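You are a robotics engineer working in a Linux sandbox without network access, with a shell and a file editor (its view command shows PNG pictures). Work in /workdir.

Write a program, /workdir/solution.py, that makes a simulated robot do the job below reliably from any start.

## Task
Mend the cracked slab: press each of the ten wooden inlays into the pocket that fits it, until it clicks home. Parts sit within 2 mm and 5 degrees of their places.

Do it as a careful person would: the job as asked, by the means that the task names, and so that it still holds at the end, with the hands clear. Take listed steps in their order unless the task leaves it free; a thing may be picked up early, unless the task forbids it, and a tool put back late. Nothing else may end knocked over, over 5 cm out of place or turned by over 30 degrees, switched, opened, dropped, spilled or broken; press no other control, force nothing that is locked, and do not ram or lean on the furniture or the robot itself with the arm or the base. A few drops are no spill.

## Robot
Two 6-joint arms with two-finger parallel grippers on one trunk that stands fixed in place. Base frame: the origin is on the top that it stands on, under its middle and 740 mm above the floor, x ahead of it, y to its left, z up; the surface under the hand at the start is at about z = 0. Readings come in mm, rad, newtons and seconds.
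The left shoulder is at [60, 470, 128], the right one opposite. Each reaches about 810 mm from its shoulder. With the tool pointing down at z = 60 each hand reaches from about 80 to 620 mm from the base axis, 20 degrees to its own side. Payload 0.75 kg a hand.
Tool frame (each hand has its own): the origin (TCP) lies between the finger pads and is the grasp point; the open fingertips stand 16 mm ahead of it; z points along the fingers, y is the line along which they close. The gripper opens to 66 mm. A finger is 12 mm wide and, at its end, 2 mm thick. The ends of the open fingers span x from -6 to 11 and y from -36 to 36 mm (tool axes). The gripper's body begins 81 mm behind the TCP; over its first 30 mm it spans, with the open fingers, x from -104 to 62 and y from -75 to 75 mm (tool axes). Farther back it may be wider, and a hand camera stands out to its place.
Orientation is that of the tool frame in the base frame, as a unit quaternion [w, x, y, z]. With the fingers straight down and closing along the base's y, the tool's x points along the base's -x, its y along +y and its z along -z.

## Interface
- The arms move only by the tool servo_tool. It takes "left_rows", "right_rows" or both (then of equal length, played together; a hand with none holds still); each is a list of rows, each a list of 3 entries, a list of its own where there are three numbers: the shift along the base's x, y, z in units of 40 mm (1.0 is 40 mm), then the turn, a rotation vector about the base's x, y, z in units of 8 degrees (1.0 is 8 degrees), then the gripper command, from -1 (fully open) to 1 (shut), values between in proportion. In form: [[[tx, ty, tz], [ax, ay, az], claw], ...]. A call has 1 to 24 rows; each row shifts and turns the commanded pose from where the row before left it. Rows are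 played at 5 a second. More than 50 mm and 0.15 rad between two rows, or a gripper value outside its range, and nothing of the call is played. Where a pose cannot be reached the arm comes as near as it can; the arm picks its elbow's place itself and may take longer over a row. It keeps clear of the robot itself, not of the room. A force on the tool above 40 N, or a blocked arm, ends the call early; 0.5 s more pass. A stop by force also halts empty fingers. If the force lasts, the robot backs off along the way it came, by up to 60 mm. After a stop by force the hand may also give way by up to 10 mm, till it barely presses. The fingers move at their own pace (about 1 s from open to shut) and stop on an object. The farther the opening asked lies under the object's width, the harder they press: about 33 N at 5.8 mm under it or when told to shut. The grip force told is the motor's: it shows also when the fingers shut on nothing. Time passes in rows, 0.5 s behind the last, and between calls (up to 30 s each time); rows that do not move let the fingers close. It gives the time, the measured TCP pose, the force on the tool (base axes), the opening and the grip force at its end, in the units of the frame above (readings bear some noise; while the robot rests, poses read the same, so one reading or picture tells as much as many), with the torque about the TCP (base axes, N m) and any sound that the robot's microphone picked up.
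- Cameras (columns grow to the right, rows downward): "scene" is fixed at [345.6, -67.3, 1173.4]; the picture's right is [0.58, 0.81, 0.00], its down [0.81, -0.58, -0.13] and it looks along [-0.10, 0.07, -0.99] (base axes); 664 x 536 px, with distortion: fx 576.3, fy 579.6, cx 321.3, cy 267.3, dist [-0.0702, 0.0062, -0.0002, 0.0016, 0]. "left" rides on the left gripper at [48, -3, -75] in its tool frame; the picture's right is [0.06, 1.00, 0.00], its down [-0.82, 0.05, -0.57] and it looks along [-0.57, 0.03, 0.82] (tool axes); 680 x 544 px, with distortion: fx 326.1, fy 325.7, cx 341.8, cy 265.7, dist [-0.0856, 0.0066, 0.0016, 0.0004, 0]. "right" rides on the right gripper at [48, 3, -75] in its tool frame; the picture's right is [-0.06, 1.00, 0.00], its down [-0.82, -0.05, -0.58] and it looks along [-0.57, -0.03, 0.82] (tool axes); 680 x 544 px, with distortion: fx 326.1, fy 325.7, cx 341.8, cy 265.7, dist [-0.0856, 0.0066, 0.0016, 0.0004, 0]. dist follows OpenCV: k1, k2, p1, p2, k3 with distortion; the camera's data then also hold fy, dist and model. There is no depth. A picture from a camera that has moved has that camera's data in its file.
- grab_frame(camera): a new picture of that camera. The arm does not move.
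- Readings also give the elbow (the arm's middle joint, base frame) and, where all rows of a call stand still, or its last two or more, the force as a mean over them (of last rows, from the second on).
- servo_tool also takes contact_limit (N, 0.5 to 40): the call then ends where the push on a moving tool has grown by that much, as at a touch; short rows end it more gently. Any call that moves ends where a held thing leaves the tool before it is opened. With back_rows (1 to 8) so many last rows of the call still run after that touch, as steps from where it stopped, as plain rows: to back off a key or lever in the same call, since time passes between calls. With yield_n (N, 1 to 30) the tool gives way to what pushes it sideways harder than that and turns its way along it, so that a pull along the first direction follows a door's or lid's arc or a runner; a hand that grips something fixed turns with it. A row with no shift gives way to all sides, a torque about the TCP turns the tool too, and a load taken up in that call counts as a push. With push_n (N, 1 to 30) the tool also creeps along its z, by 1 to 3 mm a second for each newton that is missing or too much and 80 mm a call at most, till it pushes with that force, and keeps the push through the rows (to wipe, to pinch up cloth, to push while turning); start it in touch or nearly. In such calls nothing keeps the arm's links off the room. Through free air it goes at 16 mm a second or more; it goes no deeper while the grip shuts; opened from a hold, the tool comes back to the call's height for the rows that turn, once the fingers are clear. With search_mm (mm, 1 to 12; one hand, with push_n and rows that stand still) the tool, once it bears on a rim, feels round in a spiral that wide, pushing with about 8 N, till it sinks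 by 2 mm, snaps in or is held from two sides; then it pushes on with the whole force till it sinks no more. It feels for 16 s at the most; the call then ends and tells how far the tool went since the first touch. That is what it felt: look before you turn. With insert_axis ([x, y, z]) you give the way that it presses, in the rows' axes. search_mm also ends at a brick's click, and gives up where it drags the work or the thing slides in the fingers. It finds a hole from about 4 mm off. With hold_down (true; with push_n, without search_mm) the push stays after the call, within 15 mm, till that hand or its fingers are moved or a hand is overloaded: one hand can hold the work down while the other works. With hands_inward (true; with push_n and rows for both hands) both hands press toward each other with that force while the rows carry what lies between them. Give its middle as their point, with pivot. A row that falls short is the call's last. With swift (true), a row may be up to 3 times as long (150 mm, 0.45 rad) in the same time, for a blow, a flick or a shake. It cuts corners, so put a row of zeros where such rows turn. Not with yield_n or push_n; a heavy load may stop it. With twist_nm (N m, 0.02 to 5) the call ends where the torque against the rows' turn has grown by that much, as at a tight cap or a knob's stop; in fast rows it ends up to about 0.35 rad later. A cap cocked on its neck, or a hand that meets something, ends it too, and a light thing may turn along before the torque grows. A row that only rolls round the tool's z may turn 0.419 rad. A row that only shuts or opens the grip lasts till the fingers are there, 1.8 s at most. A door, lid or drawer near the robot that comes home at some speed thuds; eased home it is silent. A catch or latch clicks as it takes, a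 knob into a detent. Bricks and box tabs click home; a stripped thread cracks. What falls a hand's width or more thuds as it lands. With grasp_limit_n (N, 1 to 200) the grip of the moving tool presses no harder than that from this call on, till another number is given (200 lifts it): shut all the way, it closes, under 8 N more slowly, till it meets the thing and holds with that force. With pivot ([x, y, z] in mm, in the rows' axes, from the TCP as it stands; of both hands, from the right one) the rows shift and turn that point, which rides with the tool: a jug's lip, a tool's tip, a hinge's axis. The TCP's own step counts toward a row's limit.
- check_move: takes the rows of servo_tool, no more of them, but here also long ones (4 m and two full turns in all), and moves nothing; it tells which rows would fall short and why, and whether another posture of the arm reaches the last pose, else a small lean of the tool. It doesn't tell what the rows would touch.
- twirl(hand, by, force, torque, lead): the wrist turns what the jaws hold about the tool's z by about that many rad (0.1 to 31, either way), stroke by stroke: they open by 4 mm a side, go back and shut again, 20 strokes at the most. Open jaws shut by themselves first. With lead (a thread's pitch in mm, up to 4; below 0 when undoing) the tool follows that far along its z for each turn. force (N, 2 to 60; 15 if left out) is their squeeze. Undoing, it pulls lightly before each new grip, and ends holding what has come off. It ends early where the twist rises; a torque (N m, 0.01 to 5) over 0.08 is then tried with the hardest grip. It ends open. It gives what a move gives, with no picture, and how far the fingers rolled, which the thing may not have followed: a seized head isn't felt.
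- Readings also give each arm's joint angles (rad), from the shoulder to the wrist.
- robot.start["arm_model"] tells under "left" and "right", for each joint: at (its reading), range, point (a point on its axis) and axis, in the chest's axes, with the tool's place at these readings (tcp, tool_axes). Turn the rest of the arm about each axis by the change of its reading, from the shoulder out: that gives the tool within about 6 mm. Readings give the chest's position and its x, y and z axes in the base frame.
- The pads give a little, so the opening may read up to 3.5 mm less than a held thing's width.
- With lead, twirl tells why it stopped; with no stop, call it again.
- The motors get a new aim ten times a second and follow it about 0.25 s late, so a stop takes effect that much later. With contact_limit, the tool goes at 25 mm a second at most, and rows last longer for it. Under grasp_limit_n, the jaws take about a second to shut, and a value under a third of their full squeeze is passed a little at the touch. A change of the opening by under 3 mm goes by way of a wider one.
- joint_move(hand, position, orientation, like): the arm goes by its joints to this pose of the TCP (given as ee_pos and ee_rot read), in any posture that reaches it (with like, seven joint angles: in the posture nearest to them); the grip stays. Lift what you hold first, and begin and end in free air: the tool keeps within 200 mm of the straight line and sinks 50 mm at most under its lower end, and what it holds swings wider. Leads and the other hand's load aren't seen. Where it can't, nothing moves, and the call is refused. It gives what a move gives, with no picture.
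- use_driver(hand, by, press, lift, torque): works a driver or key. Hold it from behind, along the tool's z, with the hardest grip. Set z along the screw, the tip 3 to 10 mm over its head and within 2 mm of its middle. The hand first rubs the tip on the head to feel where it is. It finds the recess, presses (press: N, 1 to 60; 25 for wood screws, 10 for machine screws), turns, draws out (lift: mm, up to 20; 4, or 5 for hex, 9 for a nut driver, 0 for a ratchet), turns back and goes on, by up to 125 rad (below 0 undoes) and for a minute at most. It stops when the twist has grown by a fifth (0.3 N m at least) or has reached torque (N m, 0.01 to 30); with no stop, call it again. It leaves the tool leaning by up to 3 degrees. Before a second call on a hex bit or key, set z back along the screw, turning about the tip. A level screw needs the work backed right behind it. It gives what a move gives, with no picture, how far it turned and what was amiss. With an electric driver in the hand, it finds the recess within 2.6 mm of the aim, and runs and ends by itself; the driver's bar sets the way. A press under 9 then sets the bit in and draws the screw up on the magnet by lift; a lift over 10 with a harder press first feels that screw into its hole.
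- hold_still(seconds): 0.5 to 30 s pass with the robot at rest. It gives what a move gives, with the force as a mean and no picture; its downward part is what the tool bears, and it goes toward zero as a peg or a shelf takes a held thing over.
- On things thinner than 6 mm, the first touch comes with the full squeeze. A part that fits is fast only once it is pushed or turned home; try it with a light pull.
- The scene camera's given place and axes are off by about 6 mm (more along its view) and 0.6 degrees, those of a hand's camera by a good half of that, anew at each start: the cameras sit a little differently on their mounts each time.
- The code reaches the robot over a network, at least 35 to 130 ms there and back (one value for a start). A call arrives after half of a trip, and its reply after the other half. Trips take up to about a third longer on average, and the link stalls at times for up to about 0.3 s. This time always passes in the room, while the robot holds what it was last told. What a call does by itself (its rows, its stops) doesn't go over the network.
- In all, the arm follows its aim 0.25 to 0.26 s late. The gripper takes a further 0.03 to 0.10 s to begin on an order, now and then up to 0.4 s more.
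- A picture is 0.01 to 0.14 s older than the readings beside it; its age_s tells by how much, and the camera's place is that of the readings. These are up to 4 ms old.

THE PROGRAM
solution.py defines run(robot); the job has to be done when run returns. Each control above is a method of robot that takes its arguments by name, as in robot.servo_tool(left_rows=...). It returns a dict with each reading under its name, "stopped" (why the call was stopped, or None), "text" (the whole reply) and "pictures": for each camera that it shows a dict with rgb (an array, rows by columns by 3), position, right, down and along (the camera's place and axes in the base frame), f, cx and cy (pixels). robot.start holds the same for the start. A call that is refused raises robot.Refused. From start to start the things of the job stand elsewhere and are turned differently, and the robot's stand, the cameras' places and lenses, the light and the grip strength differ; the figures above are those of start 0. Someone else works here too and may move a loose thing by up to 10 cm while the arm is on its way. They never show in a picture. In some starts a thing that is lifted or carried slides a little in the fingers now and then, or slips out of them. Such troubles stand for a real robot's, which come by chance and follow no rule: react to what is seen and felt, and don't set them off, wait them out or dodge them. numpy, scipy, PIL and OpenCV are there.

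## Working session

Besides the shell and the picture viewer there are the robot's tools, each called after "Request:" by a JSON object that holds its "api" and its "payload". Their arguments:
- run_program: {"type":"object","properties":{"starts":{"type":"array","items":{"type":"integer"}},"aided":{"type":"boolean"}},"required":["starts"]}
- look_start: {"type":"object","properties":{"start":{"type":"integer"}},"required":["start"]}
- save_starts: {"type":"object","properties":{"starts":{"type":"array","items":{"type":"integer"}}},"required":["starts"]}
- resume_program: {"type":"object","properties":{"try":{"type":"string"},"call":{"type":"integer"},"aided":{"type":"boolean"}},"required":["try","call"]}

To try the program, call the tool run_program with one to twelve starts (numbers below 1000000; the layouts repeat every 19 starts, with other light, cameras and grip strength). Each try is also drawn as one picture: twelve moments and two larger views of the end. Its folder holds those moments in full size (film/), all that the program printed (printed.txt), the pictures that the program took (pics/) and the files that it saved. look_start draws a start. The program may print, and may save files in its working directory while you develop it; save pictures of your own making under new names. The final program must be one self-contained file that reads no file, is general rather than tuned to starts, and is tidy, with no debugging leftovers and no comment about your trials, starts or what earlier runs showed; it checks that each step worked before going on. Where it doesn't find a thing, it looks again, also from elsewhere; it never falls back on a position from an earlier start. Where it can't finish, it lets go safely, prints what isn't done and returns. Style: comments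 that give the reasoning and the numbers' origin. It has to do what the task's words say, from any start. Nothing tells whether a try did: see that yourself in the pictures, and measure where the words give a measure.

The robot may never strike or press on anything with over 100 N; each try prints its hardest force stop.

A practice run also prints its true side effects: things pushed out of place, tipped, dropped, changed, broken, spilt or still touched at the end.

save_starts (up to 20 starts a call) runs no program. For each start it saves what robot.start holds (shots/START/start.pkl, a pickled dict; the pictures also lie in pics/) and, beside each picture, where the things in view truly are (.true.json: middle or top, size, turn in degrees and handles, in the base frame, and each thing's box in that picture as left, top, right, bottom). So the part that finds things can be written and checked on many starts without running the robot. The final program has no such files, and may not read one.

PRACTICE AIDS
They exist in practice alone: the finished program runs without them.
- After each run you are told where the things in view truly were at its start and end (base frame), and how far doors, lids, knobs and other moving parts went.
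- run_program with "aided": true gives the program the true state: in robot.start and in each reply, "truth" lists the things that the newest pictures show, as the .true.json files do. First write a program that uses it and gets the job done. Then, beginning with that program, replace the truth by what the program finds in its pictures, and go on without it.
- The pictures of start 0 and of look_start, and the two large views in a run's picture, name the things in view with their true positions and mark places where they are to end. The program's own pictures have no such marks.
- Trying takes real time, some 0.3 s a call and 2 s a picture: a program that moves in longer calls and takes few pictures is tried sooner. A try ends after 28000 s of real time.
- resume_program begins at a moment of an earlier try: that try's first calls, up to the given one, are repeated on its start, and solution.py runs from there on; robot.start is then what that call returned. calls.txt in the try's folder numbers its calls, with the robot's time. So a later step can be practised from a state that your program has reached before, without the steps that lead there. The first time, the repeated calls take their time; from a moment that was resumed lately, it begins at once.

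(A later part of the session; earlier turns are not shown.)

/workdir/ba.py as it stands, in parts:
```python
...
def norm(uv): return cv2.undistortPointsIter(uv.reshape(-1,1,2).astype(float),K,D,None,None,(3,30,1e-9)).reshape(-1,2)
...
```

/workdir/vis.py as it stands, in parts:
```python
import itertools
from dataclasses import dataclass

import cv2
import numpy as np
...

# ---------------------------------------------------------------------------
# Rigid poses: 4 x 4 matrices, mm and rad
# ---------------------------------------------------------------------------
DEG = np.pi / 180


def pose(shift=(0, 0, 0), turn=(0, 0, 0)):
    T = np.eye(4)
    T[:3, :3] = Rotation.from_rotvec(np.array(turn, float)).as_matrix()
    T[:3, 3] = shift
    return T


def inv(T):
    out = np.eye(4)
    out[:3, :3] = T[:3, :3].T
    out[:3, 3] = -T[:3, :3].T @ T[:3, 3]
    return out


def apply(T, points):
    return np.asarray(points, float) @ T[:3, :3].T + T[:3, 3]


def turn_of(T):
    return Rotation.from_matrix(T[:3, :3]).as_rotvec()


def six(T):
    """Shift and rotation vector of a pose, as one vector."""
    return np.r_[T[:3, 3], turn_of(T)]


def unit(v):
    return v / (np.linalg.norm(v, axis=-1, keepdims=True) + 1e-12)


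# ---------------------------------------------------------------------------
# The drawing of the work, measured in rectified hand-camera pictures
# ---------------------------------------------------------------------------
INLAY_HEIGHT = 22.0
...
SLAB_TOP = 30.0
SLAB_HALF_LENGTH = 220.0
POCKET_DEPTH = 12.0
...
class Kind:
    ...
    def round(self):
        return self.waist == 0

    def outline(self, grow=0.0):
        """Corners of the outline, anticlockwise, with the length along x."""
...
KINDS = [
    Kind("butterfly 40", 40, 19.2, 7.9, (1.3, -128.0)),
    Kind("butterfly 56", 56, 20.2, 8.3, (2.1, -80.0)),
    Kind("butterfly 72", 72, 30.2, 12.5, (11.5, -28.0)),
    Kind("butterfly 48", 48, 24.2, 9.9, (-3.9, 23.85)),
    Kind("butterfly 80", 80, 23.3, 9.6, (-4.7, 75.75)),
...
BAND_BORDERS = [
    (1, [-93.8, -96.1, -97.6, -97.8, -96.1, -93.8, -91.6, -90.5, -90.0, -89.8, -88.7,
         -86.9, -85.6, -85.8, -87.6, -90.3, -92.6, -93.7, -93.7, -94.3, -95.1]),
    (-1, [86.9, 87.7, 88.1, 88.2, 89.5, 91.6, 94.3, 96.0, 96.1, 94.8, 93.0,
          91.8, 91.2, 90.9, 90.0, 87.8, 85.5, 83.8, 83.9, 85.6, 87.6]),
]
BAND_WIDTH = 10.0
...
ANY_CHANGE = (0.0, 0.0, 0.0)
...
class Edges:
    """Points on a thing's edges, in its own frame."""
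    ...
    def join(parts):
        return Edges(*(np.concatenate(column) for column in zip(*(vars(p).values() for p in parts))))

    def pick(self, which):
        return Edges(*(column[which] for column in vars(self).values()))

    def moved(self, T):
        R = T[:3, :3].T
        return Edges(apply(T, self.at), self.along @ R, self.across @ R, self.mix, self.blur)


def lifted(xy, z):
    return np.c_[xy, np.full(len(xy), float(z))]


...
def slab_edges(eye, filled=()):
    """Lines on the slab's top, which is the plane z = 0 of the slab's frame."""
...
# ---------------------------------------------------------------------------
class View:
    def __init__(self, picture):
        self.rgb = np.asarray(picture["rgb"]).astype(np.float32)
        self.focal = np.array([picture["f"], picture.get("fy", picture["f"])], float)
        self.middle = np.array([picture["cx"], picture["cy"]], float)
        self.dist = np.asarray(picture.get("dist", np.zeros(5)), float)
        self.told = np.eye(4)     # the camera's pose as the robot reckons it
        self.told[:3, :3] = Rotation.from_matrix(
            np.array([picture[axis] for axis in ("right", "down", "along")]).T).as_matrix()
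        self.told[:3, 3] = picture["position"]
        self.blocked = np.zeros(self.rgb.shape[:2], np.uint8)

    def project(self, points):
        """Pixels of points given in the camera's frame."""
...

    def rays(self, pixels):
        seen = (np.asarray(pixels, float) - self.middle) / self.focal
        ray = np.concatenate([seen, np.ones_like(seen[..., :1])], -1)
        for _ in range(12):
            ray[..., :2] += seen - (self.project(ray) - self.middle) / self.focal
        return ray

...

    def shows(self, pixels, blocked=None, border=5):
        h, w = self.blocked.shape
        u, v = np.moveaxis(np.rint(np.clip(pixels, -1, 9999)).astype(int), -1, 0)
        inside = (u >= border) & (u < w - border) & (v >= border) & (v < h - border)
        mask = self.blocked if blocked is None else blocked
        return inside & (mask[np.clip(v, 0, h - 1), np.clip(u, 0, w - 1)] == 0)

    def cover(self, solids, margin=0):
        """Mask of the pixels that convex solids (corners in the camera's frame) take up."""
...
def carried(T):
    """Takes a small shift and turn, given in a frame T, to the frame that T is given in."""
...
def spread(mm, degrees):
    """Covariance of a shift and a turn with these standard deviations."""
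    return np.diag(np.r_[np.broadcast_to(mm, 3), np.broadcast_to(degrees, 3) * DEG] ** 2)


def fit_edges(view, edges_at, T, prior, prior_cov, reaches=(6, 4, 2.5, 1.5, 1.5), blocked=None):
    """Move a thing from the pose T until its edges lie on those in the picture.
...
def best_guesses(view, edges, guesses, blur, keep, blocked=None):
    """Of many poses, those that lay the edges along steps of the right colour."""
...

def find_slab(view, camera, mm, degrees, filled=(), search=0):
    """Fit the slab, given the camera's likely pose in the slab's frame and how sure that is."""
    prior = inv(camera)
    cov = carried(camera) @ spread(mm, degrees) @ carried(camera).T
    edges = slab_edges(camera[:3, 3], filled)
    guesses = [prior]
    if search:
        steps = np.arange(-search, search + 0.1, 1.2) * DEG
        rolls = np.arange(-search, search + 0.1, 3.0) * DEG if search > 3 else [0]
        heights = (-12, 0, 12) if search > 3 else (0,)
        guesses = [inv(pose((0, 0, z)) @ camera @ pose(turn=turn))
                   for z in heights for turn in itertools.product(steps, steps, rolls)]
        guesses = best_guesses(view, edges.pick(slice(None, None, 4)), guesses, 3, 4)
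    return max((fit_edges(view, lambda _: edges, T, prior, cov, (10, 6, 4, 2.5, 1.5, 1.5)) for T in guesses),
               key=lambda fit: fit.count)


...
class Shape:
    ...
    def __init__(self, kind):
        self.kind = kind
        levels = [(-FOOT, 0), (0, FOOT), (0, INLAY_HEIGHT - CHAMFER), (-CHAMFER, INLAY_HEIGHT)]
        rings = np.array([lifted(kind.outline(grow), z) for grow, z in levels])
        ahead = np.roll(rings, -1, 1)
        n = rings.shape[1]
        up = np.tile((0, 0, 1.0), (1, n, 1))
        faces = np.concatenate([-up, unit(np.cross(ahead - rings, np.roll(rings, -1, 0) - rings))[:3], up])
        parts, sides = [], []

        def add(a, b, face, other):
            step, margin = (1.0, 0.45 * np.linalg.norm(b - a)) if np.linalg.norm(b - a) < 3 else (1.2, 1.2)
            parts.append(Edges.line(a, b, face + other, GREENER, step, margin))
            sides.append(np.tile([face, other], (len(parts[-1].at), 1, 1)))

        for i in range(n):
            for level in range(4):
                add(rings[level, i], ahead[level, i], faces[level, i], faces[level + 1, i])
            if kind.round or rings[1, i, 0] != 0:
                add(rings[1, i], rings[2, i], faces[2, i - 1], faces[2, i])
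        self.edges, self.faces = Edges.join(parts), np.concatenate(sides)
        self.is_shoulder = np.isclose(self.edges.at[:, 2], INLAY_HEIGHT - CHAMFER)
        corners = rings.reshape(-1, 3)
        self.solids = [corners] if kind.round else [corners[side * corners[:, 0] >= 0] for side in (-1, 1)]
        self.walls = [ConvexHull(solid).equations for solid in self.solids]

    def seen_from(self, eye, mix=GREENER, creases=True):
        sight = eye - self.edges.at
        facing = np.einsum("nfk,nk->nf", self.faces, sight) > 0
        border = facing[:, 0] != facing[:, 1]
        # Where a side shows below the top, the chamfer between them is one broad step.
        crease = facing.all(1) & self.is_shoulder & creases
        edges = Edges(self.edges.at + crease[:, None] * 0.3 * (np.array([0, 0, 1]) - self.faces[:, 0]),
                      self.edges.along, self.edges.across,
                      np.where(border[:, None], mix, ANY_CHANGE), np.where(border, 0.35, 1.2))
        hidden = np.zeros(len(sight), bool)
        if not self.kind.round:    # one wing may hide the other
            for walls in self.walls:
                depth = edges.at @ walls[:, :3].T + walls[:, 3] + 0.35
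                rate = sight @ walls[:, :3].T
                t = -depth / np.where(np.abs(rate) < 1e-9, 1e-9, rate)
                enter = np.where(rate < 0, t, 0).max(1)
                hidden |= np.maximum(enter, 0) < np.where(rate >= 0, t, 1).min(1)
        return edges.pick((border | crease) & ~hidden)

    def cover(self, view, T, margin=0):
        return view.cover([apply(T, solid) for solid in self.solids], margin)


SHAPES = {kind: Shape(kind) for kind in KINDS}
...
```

View /workdir/v/a.png

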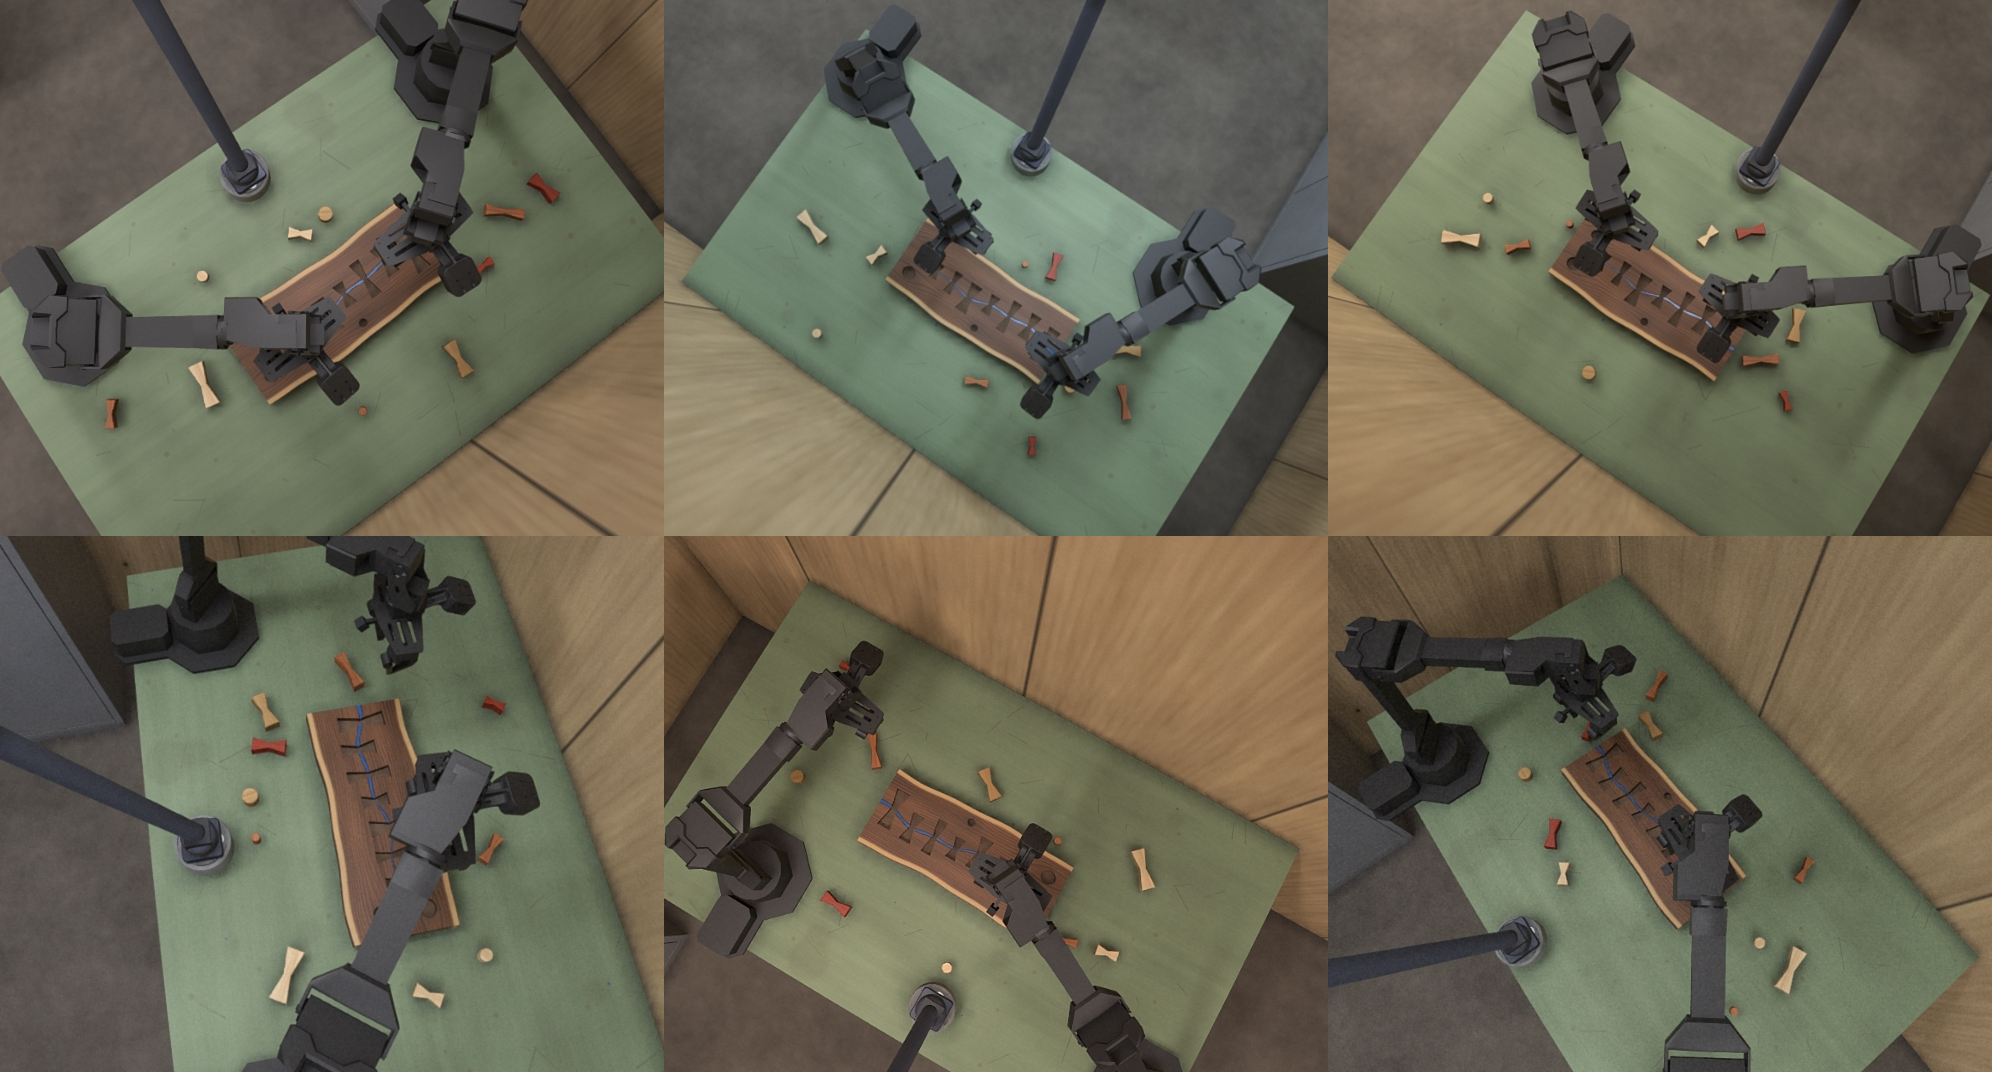

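```bash
cd /workdir; cat > lay.py <<'E'
import json,numpy as np,cv2,pickle
from vis import *
def truth(s):
    out={}
    for c in('scene','left','right'):
        for t in json.load(open(f'/workdir/shots/{s}/pics/000_{c}.true.json'))['things']:
            out[name(t)]=t
    return out
def name(t):
    if 'slab' in t['name']: return 'slab'
    return ('round %d'%round(t['size'][0]) if 'round' in t['name'] else 'butterfly %d'%round(max(t['size'][:2])))
def ortho(v,z=0,S=0.42):
    X,Y=np.meshgrid(np.arange(-150,900,1/S),np.arange(-800,800,1/S),indexing='ij')
    px=v.project(apply(inv(v.told),np.stack([X,Y,0*X+z],-1))).astype('f4')
    im=cv2.remap(v.rgb[...,::-1].astype('u1'),px,None,cv2.INTER_LINEAR)
    for x in range(-100,900,100):
        for y in range(-700,800,100): cv2.circle(im,(int((y+800)*S),int((x+150)*S)),2 if x*y else 3,(0,0,255) if x*y else (255,255,0),-1)
    return im
if __name__=='__main__':
  ims=[]
  for s in range(19):
    d=pickle.load(open(f'shots/{s}/start.pkl','rb')); v=View(d['pictures']['scene'])
    if s in (0,2,5,8,12,17): ims.append(ortho(v))
    T=truth(s); sl=T.pop('slab')['centre']; txt=[]
    for n,t in T.items():
        x,y,_=t['centre']; sh=np.array([60,470*np.sign(y)]); o=np.array([x,y])-sh; r=np.hypot(*o)
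        off=(t['yaw']-90-np.degrees(np.arctan2(o[1],o[0]))+90)%180-90
        nm=n[0]+n[-2:]
        if r>565 or r<170: txt.append('%s(%d,%d) r%d off%d'%(nm,x,y,r,off))
        if np.hypot(x,y)<135: txt.append('%s POLE(%d,%d) axis%d'%(nm,x,y,(t['yaw']-90+90)%180-90))
    print(s,sl[:2],len(T),v.told[:3,3],txt)
  cv2.imwrite('v/a.png',np.vstack([np.hstack(ims[:3]),np.hstack(ims[3:])]))
E
python3 lay.py
```

```text
0 [318.0, 0.0] 10 [ 345.6  -67.3 1173.4] ['b72(550,137) r592 off30', 'r16(523,-78) r606 off-21']
1 [318.0, 50.0] 10 [ 395.8 -117.2 1522.4] ['b80(492,93) r573 off52', 'r16(496,-45) r608 off-52']
2 [368.0, 100.0] 10 [ 457.3  173.2 1491.9] ['r22(655,-185) r659 off-60']
3 [318.0, 0.0] 10 [ 404.6 -205.8 1468. ] ['b88(226,-440) r168 off-42', 'b56(501,-114) r566 off-43', 'b40(506,88) r587 off-36']
4 [368.0, -50.0] 10 [ 460.6   82.  1480.4] ['b88(572,-122) r619 off-57', 'b80(627,69) r694 off56', 'b48(208,-514) r154 off84', 'r16(512,34) r628 off-59']
5 [368.0, -50.0] 10 [ 519.2   70.8 1488.4] ['r30(592,-69) r666 off-9']
6 [318.0, -100.0] 10 [ 468.   152.7 1432.7] ['b88(559,-90) r627 off-36']
7 [368.0, -50.0] 10 [ 463.6   84.5 1047.6] ['b64 POLE(103,4) axis40', 'b48(598,-108) r648 off11', 'r16(559,-200) r567 off7']
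8 [318.0, 0.0] 10 [ 142.9 -318.4 1032.4] ['b56(501,-99) r576 off2', 'b40(592,181) r605 off-8', 'r30 POLE(93,79) axis-77', 'r16 POLE(91,-1) axis-17']
9 [318.0, -100.0] 10 [ 429.3  327.6 1039.6] ['b64(601,55) r681 off74', 'b48(111,-334) r145 off25', 'b40(528,-1) r662 off-42', 'r16(185,-387) r150 off-24']
10 [368.0, -50.0] 10 [ 621.2 -105.7 1086.4] ['b88(599,-198) r603 off-55', 'b72(535,38) r642 off16', 'r30(527,145) r568 off-1']
11 [368.0, -50.0] 10 [ 504.9 -562.9 1456.1] ['b56(641,-143) r666 off-76']
12 [318.0, 100.0] 10 [ 227.6    8.5 1511.2] ['r22 POLE(85,14) axis40']
13 [318.0, 0.0] 10 [ 347.6  -12.  1132. ] ['b72(489,70) r586 off-24']
14 [368.0, 50.0] 10 [ 365.5   93.7 1148.8] ['b64(220,437) r163 off33', 'b40(168,355) r157 off-12']
15 [368.0, -50.0] 10 [557.1 207.2 966.8] ['b88(551,-68) r634 off63', 'b72(541,89) r613 off15']
16 [368.0, 50.0] 10 [ 118.1  204.1 1506.1] ['r16(539,52) r635 off-61']
17 [368.0, 50.0] 10 [ 170.5 -230.2 1033.6] []
18 [318.0, 0.0] 10 [ 206.5  288.  1524. ] ['b40 POLE(66,89) axis-61']
```

View /workdir/v/a.png

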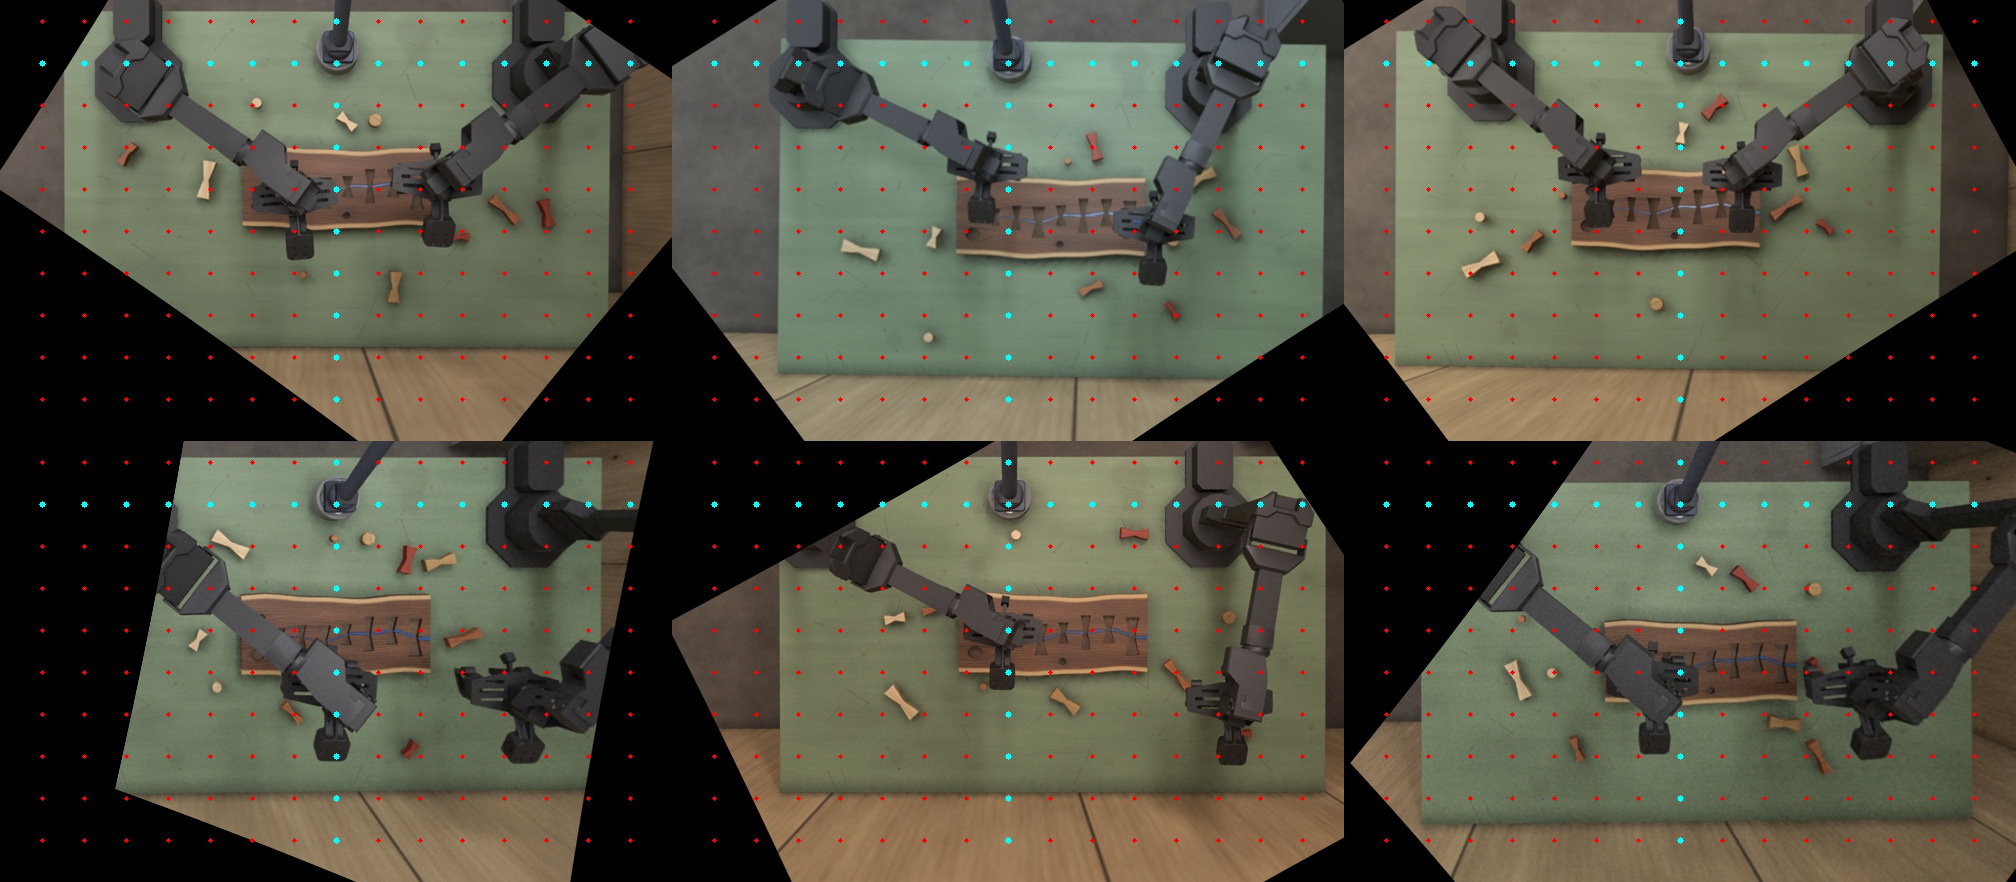

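```bash
cd /workdir; cat > col.py <<'E'
from lay import *
import collections
np.set_printoptions(precision=2,suppress=True,linewidth=160)
D=collections.defaultdict(list); ims=[]
for s in range(19):
  d=pickle.load(open(f'shots/{s}/start.pkl','rb')); T=truth(s)
  for cam in ('scene','left'):
    v=View(d['pictures'][cam]); L=np.log(cv2.GaussianBlur(v.rgb,(0,0),0.7)+4); a=L[...,0]-L[...,1]; b=L[...,2]-L[...,1]
    g=(a<-0.05)&(b<-0.08)&(L[...,1]>np.log(50)); t=np.median(L[g],0); D[cam,'table'].append([t[0]-t[1],t[2]-t[1],np.exp(t[1])/100])
    F=np.dstack([a-(t[0]-t[1]),b-(t[2]-t[1]),L[...,1]-t[1]])
    if s in(2,9,17): ims.append(np.hstack([cv2.resize(x,(500,400)) for x in (v.rgb[...,::-1].astype('u1'),cv2.applyColorMap(np.clip(F[...,0]*400+40,0,255).astype('u1'),cv2.COLORMAP_JET),cv2.applyColorMap(np.clip((F[...,0]-.6*F[...,1])*400+40,0,255).astype('u1'),cv2.COLORMAP_JET))]))
    if cam!='scene':
        D[cam,'finger'].append(np.median(F[450:520,20:120].reshape(-1,3),0)); continue
    def at(p): 
        u=np.rint(v.project(apply(inv(v.told),np.array(p,float)))).astype(int); return u
    for n,t_ in T.items():
        if n=='slab': continue
        u=at(t_['centre'])
        if not v.shows(u[None],border=12)[0]: continue
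        W=F[u[1]-10:u[1]+11,u[0]-10:u[0]+11].reshape(-1,3); k=np.argsort(-W[:,0])[8:30]
        if W[k,0].mean()>0.25: D[cam,n].append(np.median(W[k],0))
    u=at(np.add(d['left_ee_pos'],(0,0,190))); 
    if v.shows(u[None])[0]: D[cam,'robot'].append(np.median(F[u[1]-4:u[1]+5,u[0]-4:u[0]+5].reshape(-1,3),0))
    c=np.array(T['slab']['centre']); W=np.array([F[u[1],u[0]] for u in [at(c+(x,y,15)) for x in(-55,-45,50) for y in range(-200,200,10)]]); W=W[W[:,0]>.35]; D[cam,'slab'].append(np.median(W,0))
for k,x in sorted(D.items()): x=np.array(x); print(k,len(x),np.median(x,0),x.min(0),x.max(0))
cv2.imwrite('v/a.png',np.vstack(ims[2:]))
E
python3 col.py
```

```text
('left', 'finger') 19 [nan nan nan] [nan nan nan] [nan nan nan]
('left', 'table') 19 [nan nan nan] [nan nan nan] [nan nan nan]
('scene', 'butterfly 40') 19 [ 0.83 -0.03 -0.7 ] [ 0.63 -0.17 -1.2 ] [ 1.02  0.08 -0.26]
('scene', 'butterfly 48') 7 [ 0.27 -0.13 -0.29] [ 0.25 -0.22 -0.76] [ 0.3  -0.    0.49]
('scene', 'butterfly 56') 19 [ 0.53 -0.14 -0.3 ] [ 0.42 -0.37 -0.97] [ 0.58 -0.04 -0.1 ]
('scene', 'butterfly 64') 19 [ 0.81  0.02 -0.65] [ 0.63 -0.17 -1.38] [ 0.98  0.11 -0.23]
('scene', 'butterfly 72') 18 [ 0.34 -0.16 -0.06] [ 0.31 -0.26 -0.55] [ 0.39 -0.12  0.18]
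('scene', 'butterfly 80') 19 [ 0.57 -0.13 -0.39] [ 0.46 -0.41 -1.26] [ 0.6  -0.02 -0.1 ]
('scene', 'butterfly 88') 13 [ 0.26 -0.03  0.27] [ 0.25 -0.14 -0.39] [ 0.29 -0.01  0.38]
('scene', 'robot') 19 [ 0.12  0.22 -0.71] [ 0.1   0.13 -1.35] [ 0.17  0.25 -0.07]
('scene', 'round 16') 16 [ 0.46 -0.09 -0.15] [ 0.28 -0.17 -0.27] [ 0.5  -0.02  0.  ]
('scene', 'round 22') 4 [ 0.26 -0.03  0.29] [ 0.26 -0.09 -0.16] [ 0.37 -0.02  0.62]
('scene', 'round 30') 18 [ 0.32 -0.14  0.05] [ 0.29 -0.34 -0.66] [ 0.41 -0.07  0.26]
('scene', 'slab') 19 [ 0.37  0.04 -0.39] [ 0.36 -0.02 -0.54] [ 0.41  0.06 -0.27]
('scene', 'table') 19 [-0.1  -0.2   1.28] [-0.21 -0.25  1.04] [-0.05 -0.17  1.59]
numpy/_core/fromnumeric.py:3860: RuntimeWarning: Mean of empty slice.
  return _methods._mean(a, axis=axis, dtype=dtype,
numpy/_core/_methods.py:136: RuntimeWarning: invalid value encountered in divide
  ret = um.true_divide(
```

View /workdir/v/a.png

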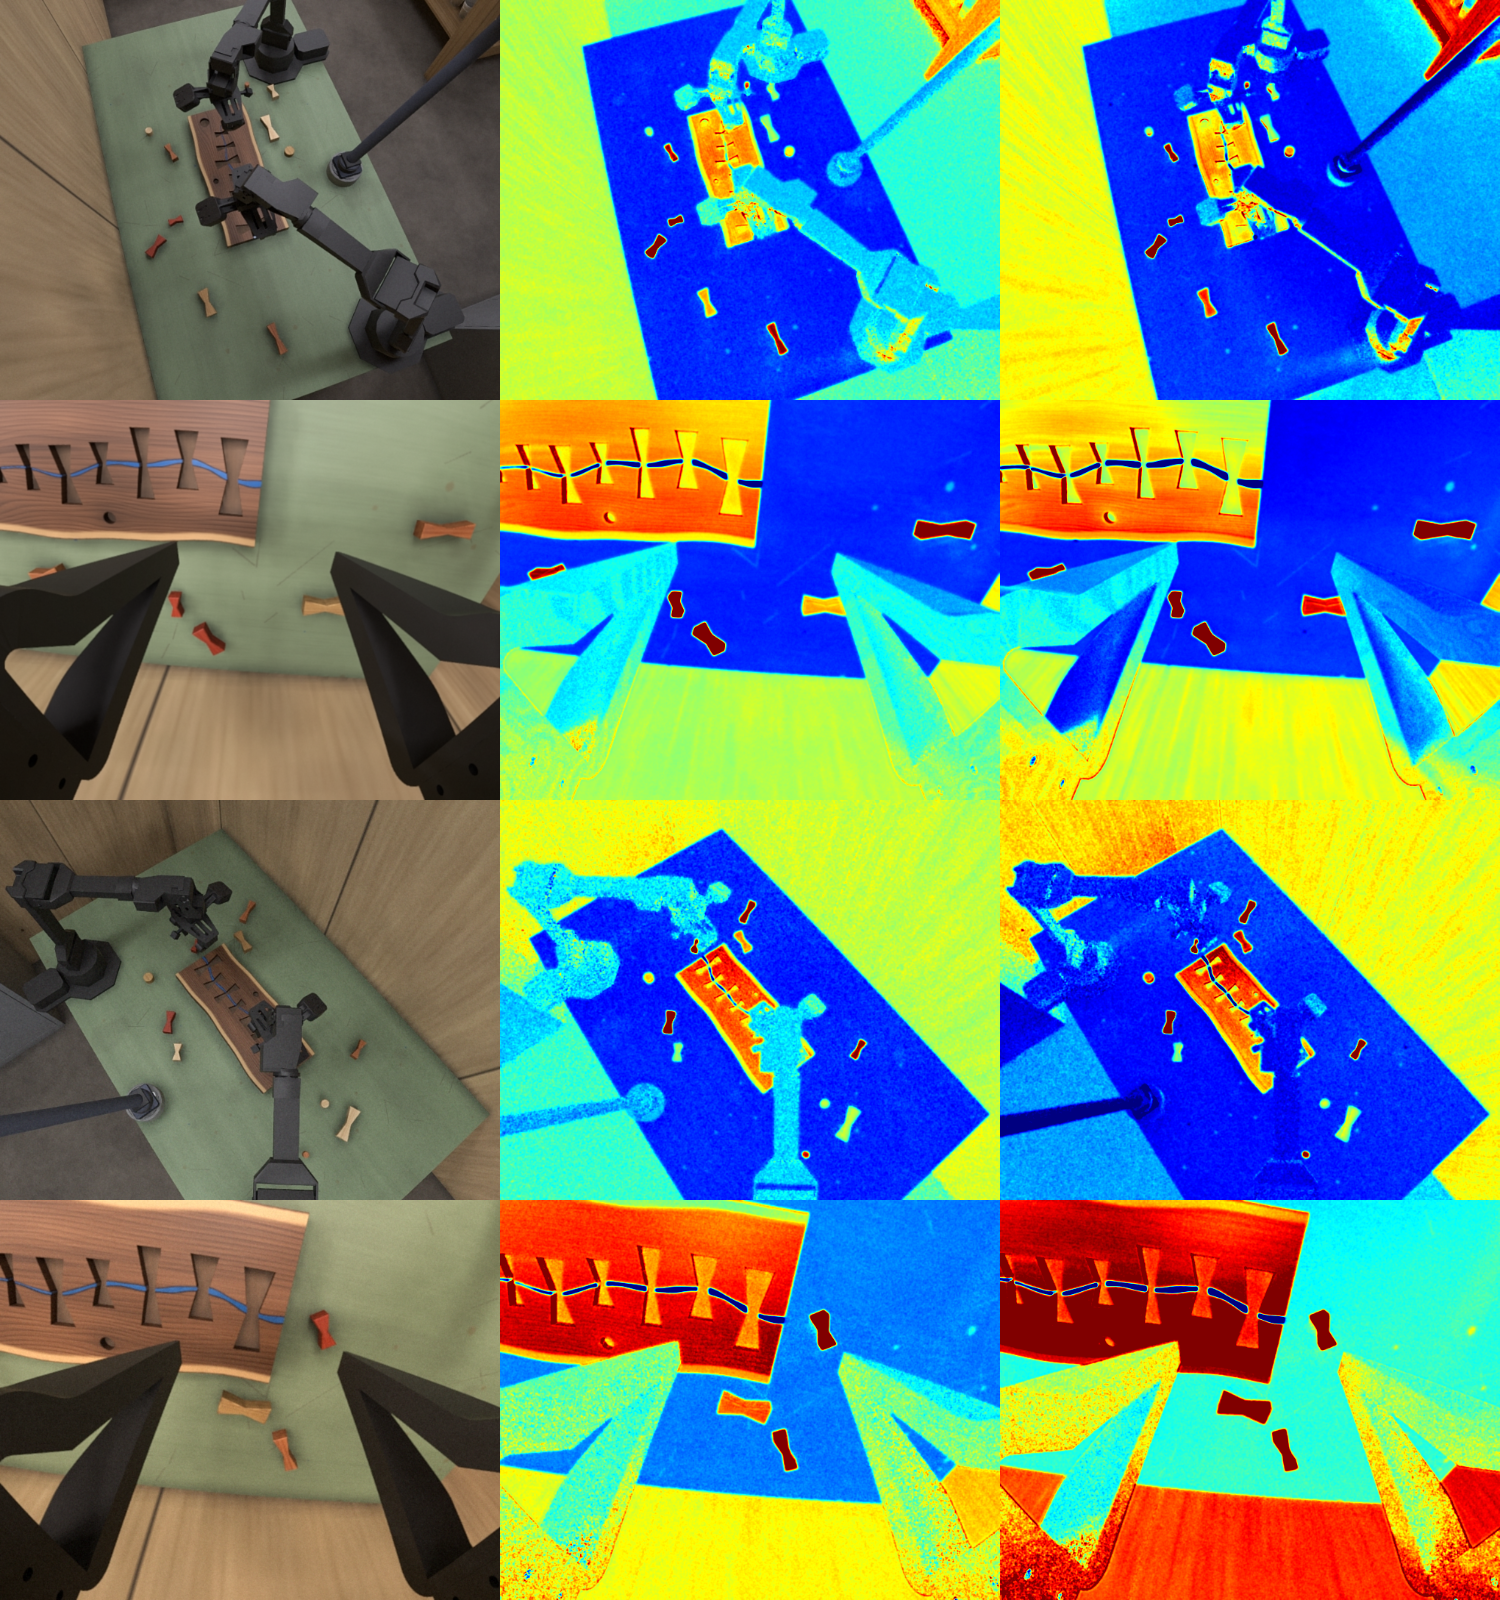

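```bash
cd /workdir; python3 - <<'E'
s=open('vis.py').read()
s=s.replace("import itertools\nfrom dataclasses import dataclass\n","import itertools\nfrom dataclasses import dataclass\nfrom functools import cached_property\n")
# View additions
s=s.replace('''class View:
    def __init__(self, picture):''','''class View:
    ray_tables = {}

    def __init__(self, picture):''')
s=s.replace('''        self.blocked = np.zeros(self.rgb.shape[:2], np.uint8)
''','''        self.camera = self.told   # the best knowledge of that pose
        self.blocked = np.zeros(self.rgb.shape[:2], np.uint8)
''')
a=s.index("    def rays(self"); b=s.index("    def shows(self")
s=s[:a]+'''    def pixels(self, points):
        """Pixels of points given in the base frame."""
        return self.project(apply(inv(self.camera), points))

    @cached_property
    def rays(self):
        """Each pixel's line of sight in the camera's frame; worked out once for a lens."""
        lens = (*self.focal, *self.middle, *self.dist)
        if lens not in self.ray_tables:
            seen = (np.dstack(np.indices(self.blocked.shape)[::-1]) - self.middle) / self.focal
            ray = np.dstack([seen, np.ones(self.blocked.shape)])
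            for _ in range(8):
                ray[..., :2] += seen - (self.project(ray) - self.middle) / self.focal
            self.ray_tables[lens] = ray.astype(np.float32)
        return self.ray_tables[lens]

    def ground(self, z):
        """For each pixel, the x and y where its line of sight meets a level plane."""
        rays = self.rays @ self.camera[:3, :3].T.astype(np.float32)
        return self.camera[:2, 3] + rays[..., :2] * (z - self.camera[2, 3]) / np.minimum(rays[..., 2:], -1e-3)

    def plan(self, image, middle, z, half, step=1.0):
        """A square of the picture as seen from above: rows along x, columns along y."""
        ticks = np.arange(-half, half + step / 2, step)
        x, y = np.meshgrid(middle[0] + ticks, middle[1] + ticks, indexing="ij")
        pixels = self.pixels(np.dstack([x, y, np.full_like(x, z)])).astype(np.float32)
        return cv2.remap(image.astype(np.float32), pixels, None, cv2.INTER_LINEAR)

    @cached_property
    def colours(self):
        """Where the green table shows, and how much each pixel looks like wood.

        The table's own colour serves as white balance. Against it the woods reach
        0.3 to 0.6, or half of that in shade, and the grey robot stays under 0.1.
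        """
        smooth = cv2.GaussianBlur(self.rgb, (0, 0), 0.8) + 4
        green = cv2.GaussianBlur(np.log(smooth) @ np.float32([-1, 2, -1]), (0, 0), 1)
        lit = smooth[..., 1] > 55
        table = lit & (green > np.percentile(green[lit], 92) - 0.15)
        r, g, b = np.moveaxis(smooth / np.median(smooth[table], 0), -1, 0)
        return table, r - g - 0.6 * np.maximum(b - g, 0)

'''+s[b:]
# slab fit with seated inlays
a=s.index("def find_slab("); b=s.index("# ---------------------------------------------------------------------------\n# Inlays: the frame")
s=s[:a].rstrip()+"\n\n\n"+s[b:]
s+='''

# ---------------------------------------------------------------------------
# Finding the slab and the loose inlays
# ---------------------------------------------------------------------------
WOOD = 0.14


def seat(kind):
    """An inlay's pose in the slab's frame once it is home."""
    return pose((*kind.pocket, -POCKET_DEPTH))


def level(T, z):
    """The pose laid flat at this height."""
    return pose((*T[:2, 3], z), (0, 0, np.arctan2(T[1, 0] - T[0, 1], T[0, 0] + T[1, 1])))


def beyond_slab(xy):
    """Roughly how far points (in the slab's frame) lie outside its outline."""
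    x, y = xy[..., 0], xy[..., 1]
    low, high = (np.interp(y, np.linspace(-220, 220, len(knots)), knots) for _, knots in BAND_BORDERS)
    return np.maximum(np.maximum(low - x, x - high) - BAND_WIDTH, np.abs(y) - SLAB_HALF_LENGTH)


def fit_slab(view, slab, seated, cov, guesses=None):
    """Fit the slab near a pose in the base frame; cov is that of the camera's own pose."""
    prior = inv(view.camera) @ slab
    eye = inv(prior)[:3, 3]
    edges = slab_edges(eye, seated)
    for kind in seated:
        edges = edges.pick(~SHAPES[kind].hides(apply(inv(seat(kind)), edges.at), eye - seat(kind)[:3, 3], 1.5))
    for kind in seated:    # they stand proud, and have some play
        proud = SHAPES[kind].seen_from(eye - seat(kind)[:3, 3], ANY_CHANGE, creases=False).moved(seat(kind))
        proud.blur = proud.blur * 2.5
        edges = Edges.join([edges, proud.pick(proud.at[:, 2] > 1).pick(slice(None, None, 2))])
    starts = [prior]
    if guesses is not None:
        starts = best_guesses(view, edges.pick(slice(None, None, 4)), guesses, 3, 4)
    cov = carried(inv(prior)) @ cov @ carried(inv(prior)).T
    return max((fit_edges(view, lambda _: edges, T, prior, cov, (10, 6, 4, 2.5, 1.5, 1.5)) for T in starts),
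               key=lambda fit: fit.count)


def locate_slab(view, seated):
    """Find the slab anywhere on the table, as an oblong of wood with no wood round it."""
    step, half, middle = 5.0, 750, np.array([350.0, 0])
    table, wood = view.colours
    evidence = view.plan(np.float32(wood > WOOD) - table, middle, SLAB_TOP, half, step)
    ticks = np.arange(-280, 281, step)
    grid = lifted(np.dstack(np.meshgrid(ticks, ticks, indexing="ij")).reshape(-1, 2), 0)
    matches = []
    for yaw in np.arange(0, 180, 3) * DEG:
        outside = beyond_slab(apply(pose(turn=(0, 0, -yaw)), grid)).reshape(len(ticks), -1)
        template = np.float32(outside < 0) - 2 * np.float32((outside > 10) & (outside < 40))
        _, score, _, corner = cv2.minMaxLoc(cv2.matchTemplate(evidence, template, cv2.TM_CCORR))
        matches.append((score, yaw, *(middle - half - ticks[0] + step * np.array(corner[::-1]))))
    _, yaw, x, y = max(matches)
    fits = []
    for slab in (pose((x, y, SLAB_TOP), (0, 0, yaw + half_turn)) for half_turn in (0, np.pi)):
        guesses = [inv(view.camera) @ slab @ pose((dx, dy, 0), (0, 0, turn * DEG))
                   for dx, dy in itertools.product(range(-12, 13, 3), repeat=2) for turn in (-3, -1.5, 0, 1.5, 3)]
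        fits.append(fit_slab(view, slab, seated, spread(12, (0.5, 0.5, 3)), guesses))
    return max(fits, key=lambda fit: fit.count)


@dataclass(eq=False)
class Piece:
    """A loose inlay as last seen."""
    kind: Kind
    T: np.ndarray
    likeness: float    # overlap of its outline with the wood in the picture, 0 to 1
    sharp: bool        # seen whole and from near, so that its kind is sure

    @property
    def middle(self):
        return apply(self.T, (0, 0, INLAY_HEIGHT / 2))


def match_outline(view, evidence, middle, kinds):
    """The inlay and pose whose outline best covers the wood in a plan of the picture.

    The evidence is 1 on wood, -1 off it and 0 where the view is blocked.
    """
    eye, half, size = view.camera[:3, 3], len(evidence) // 2, 60

    def trial(kind, yaw):
        T = pose((*middle[:2], 0), (0, 0, yaw))
        template = np.zeros((2 * size + 1,) * 2, np.uint8)
        for solid in SHAPES[kind].solids:
            sight = apply(T, solid) - eye
            flat = eye + sight * (middle[2] - eye[2]) / sight[:, 2:] - middle + size
            hull = cv2.convexHull(np.rint(flat[:, 1::-1] * 16).astype(np.int32))
            cv2.fillConvexPoly(template, hull, 255, cv2.LINE_AA, 4)
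        template = np.clip(template / np.float32(127.5) - 1, 0, 1)    # the fill spills half a pixel
        _, score, _, (column, row) = cv2.minMaxLoc(cv2.matchTemplate(evidence, template, cv2.TM_CCORR))
        shown = (np.abs(evidence[row:, column:][:2 * size + 1, :2 * size + 1]) > 0)
        whole = (template * shown).sum() / template.sum()
        # A slight cost for size prefers the smallest inlay that explains a half-hidden blob.
        return (score - 0.03 * template.sum(), kind, yaw, whole,
                pose((row + size - half, column + size - half, 0)) @ T)

    def best(trials):
        return max(trials, key=lambda t: t[0])

    coarse = [best(trial(kind, yaw) for yaw in np.arange(0, 1 if kind.round else 180, 12) * DEG) for kind in kinds]
    score, kind, _, whole, T = best(trial(kind, yaw + turn * DEG)
                                    for _, kind, yaw, _, _ in sorted(coarse, key=lambda t: -t[0])[:3]
                                    for turn in (-6, -3, 0, 3, 6))
    return kind, T, score / np.maximum(evidence, 0).sum(), whole


def find_pieces(view, slab, wall, kinds):
    """The loose inlays that a picture shows on the table."""
    table, wood = view.colours
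    ground = view.ground(INLAY_HEIGHT / 2)
    hidden = (view.blocked > 0) | (ground[..., 0] > wall - 15)
    for z in (0, SLAB_TOP / 2, SLAB_TOP):
        hidden |= beyond_slab((view.ground(z) - slab[:2, 3]) @ slab[:2, :2]) < 5
    count, labels = cv2.connectedComponents(np.uint8((wood > WOOD) & ~hidden))
    pieces = []
    for label in np.flatnonzero(np.bincount(labels.ravel()) > 15)[1:]:
        blob = labels == label
        middle = np.r_[ground[blob].mean(0), INLAY_HEIGHT / 2]
        near = cv2.dilate(np.uint8(blob), np.ones((5, 5))) > 0
        ring = (cv2.dilate(np.uint8(blob), np.ones((13, 13))) > 0) & ~near
        if table[ring].mean() < 0.25 or np.ptp(ground[blob], axis=0).max() > 150:
            continue    # not on the table, or too large
        # Half-way between the table's colour and the inlay's lies its true border.
        share = np.clip((wood / np.percentile(wood[blob], 60) - 0.45) * 4, -1, 1)
        evidence = view.plan(np.where(hidden, 0, np.where(near, share, -1)), middle, middle[2], 85)
        if cv2.erode(np.uint8(evidence > 0), np.ones((5, 5))).sum() < 25:
            continue    # a speck, or a sliver of the slab
        kind, T, likeness, whole = match_outline(view, evidence, middle, kinds)
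        near_by = np.linalg.norm(middle - view.camera[:3, 3]) < 330
        pieces.append(Piece(kind, T, likeness, near_by and whole > 0.9 and likeness > 0.75))
    return pieces
'''
a=s.index("        hidden = np.zeros(len(sight), bool)"); b=s.index("    def cover(self, view, T")
s=s[:a]+'''        # One wing may hide the other.
        return edges.pick((border | crease) & (self.kind.round | ~self.hides(edges.at, eye, -0.35)))

    def hides(self, points, eye, grow):
        """Which points the inlay, grown by so much, hides from the eye."""
        hidden = np.zeros(len(points), bool)
        for walls in self.walls:
            depth = points @ walls[:, :3].T + walls[:, 3] - grow
            rate = (eye - points) @ walls[:, :3].T
            t = -depth / np.where(np.abs(rate) < 1e-9, 1e-9, rate)
            hidden |= np.maximum(np.where(rate < 0, t, 0).max(1), 0) < np.where(rate >= 0, t, 1).min(1)
        return hidden

'''+s[b:]
s=s.replace('''        self.walls = [ConvexHull(solid).equations for solid in self.solids]''','''        self.walls = [np.unique(ConvexHull(solid).equations.round(6), axis=0) for solid in self.solids]''')
open('vis.py','w').write(s)
E
cat > t2.py <<'E'
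from lay import *
import time
np.set_printoptions(precision=1,suppress=True,linewidth=160)
for s in range(19):
  d=pickle.load(open(f'shots/{s}/start.pkl','rb')); T=truth(s); sl=T.pop('slab')['centre']
  v=View(d['pictures']['scene']); t0=time.time(); f=locate_slab(v,[]); t1=time.time()
  S=level(v.told@f.T,30); v.camera=S@inv(f.T)
  wall=np.percentile(v.ground(0)[v.colours[0]][:,0],99.7)
  P=find_pieces(v,S,wall,KINDS); t2=time.time(); txt=[]; errs=[]; L=[]
  for p in P:
    n=min(T,key=lambda n:np.linalg.norm(p.middle-T[n]['centre'])); e=p.middle-T[n]['centre']; dy=(turn_of(p.T)[2]/DEG-T[n]['yaw'])%180-90
    if np.linalg.norm(e)>14 or n!=p.kind.name or (abs(dy)>7 and not p.kind.round): txt.append('%s as %s e%.0f dy%.0f l%.2f'%(n,p.kind.name,np.linalg.norm(e),dy,p.likeness))
    else: errs.append(np.linalg.norm(e)); L.append(p.likeness)
  print(s,'%.2f %d'%(f.share,f.count),S[:2,3]-sl[:2],'yaw %.1f wall %.0f'%(turn_of(S)[2]/DEG,wall-sl[0]),'n',len(P),'e %.0f l %.2f t %.1f %.1f'%(max(errs),min(L),t1-t0,t2-t1),txt)
E
python3 t2.py
```

```text
Traceback (most recent call last):
  File "/workdir/t2.py", line 14, in <module>
    print(s,'%.2f %d'%(f.share,f.count),S[:2,3]-sl[:2],'yaw %.1f wall %.0f'%(turn_of(S)[2]/DEG,wall-sl[0]),'n',len(P),'e %.0f l %.2f t %.1f %.1f'%(max(errs),min(L),t1-t0,t2-t1),txt)
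                                                                                                                                                   ~~~^^^^^^
ValueError: max() iterable argument is empty
```

```bash
cd /workdir; cat > t3.py <<'E'
from lay import *
np.set_printoptions(precision=1,suppress=True,linewidth=160)
d=pickle.load(open(f'shots/0/start.pkl','rb')); T=truth(0)
v=View(d['pictures']['scene']); f=locate_slab(v,[]); S=level(v.told@f.T,30); print(f.share,f.count,S[:3,3],turn_of(S)/DEG)
v.camera=S@inv(f.T); wall=np.percentile(v.ground(0)[v.colours[0]][:,0],99.7); print(wall)
for p in find_pieces(v,S,wall,KINDS): print(p.kind.name,p.middle,turn_of(p.T)/DEG,p.likeness)
t,w=v.colours; cv2.imwrite('v/a.png',np.hstack([np.uint8(t)*255,np.uint8(np.clip(w*500,0,255))]))
E
python3 t3.py
```

```text
0.5951903807615231 891 [298.5   0.1  30. ] [ 0.   0.  -0.2]
673.6433958368712
butterfly 64 [356.  494.5  11. ] [ 0.  0. 12.] 0.9215939
butterfly 80 [347.7 394.8  11. ] [ 0.  0. 48.] 0.89283484
round 30 [136.9  90.6  11. ] [ 0.  0. -3.] 0.90590024
butterfly 40 [563.7 654.   11. ] [ 0.  0. -6.] 0.85435575
butterfly 48 [141.1  24.7  11. ] [ 0.  0. 48.] 0.8929686
butterfly 40 [412.2 292.2  11. ] [ 0.  0. 90.] 0.7007891
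round 22 [  96.5 -188.3   11. ] [ 0.  0. -3.] 0.90856874
butterfly 72 [529.3 136.   11. ] [ 0.  0. -6.] 0.90815914
butterfly 88 [ 277.8 -306.8   11. ] [  0.   0. 171.] 0.88984585
butterfly 56 [ 216.9 -493.3   11. ] [  0.   0. 144.] 0.87072253
round 16 [501.5 -79.   11. ] [0. 0. 0.] 0.955107
```

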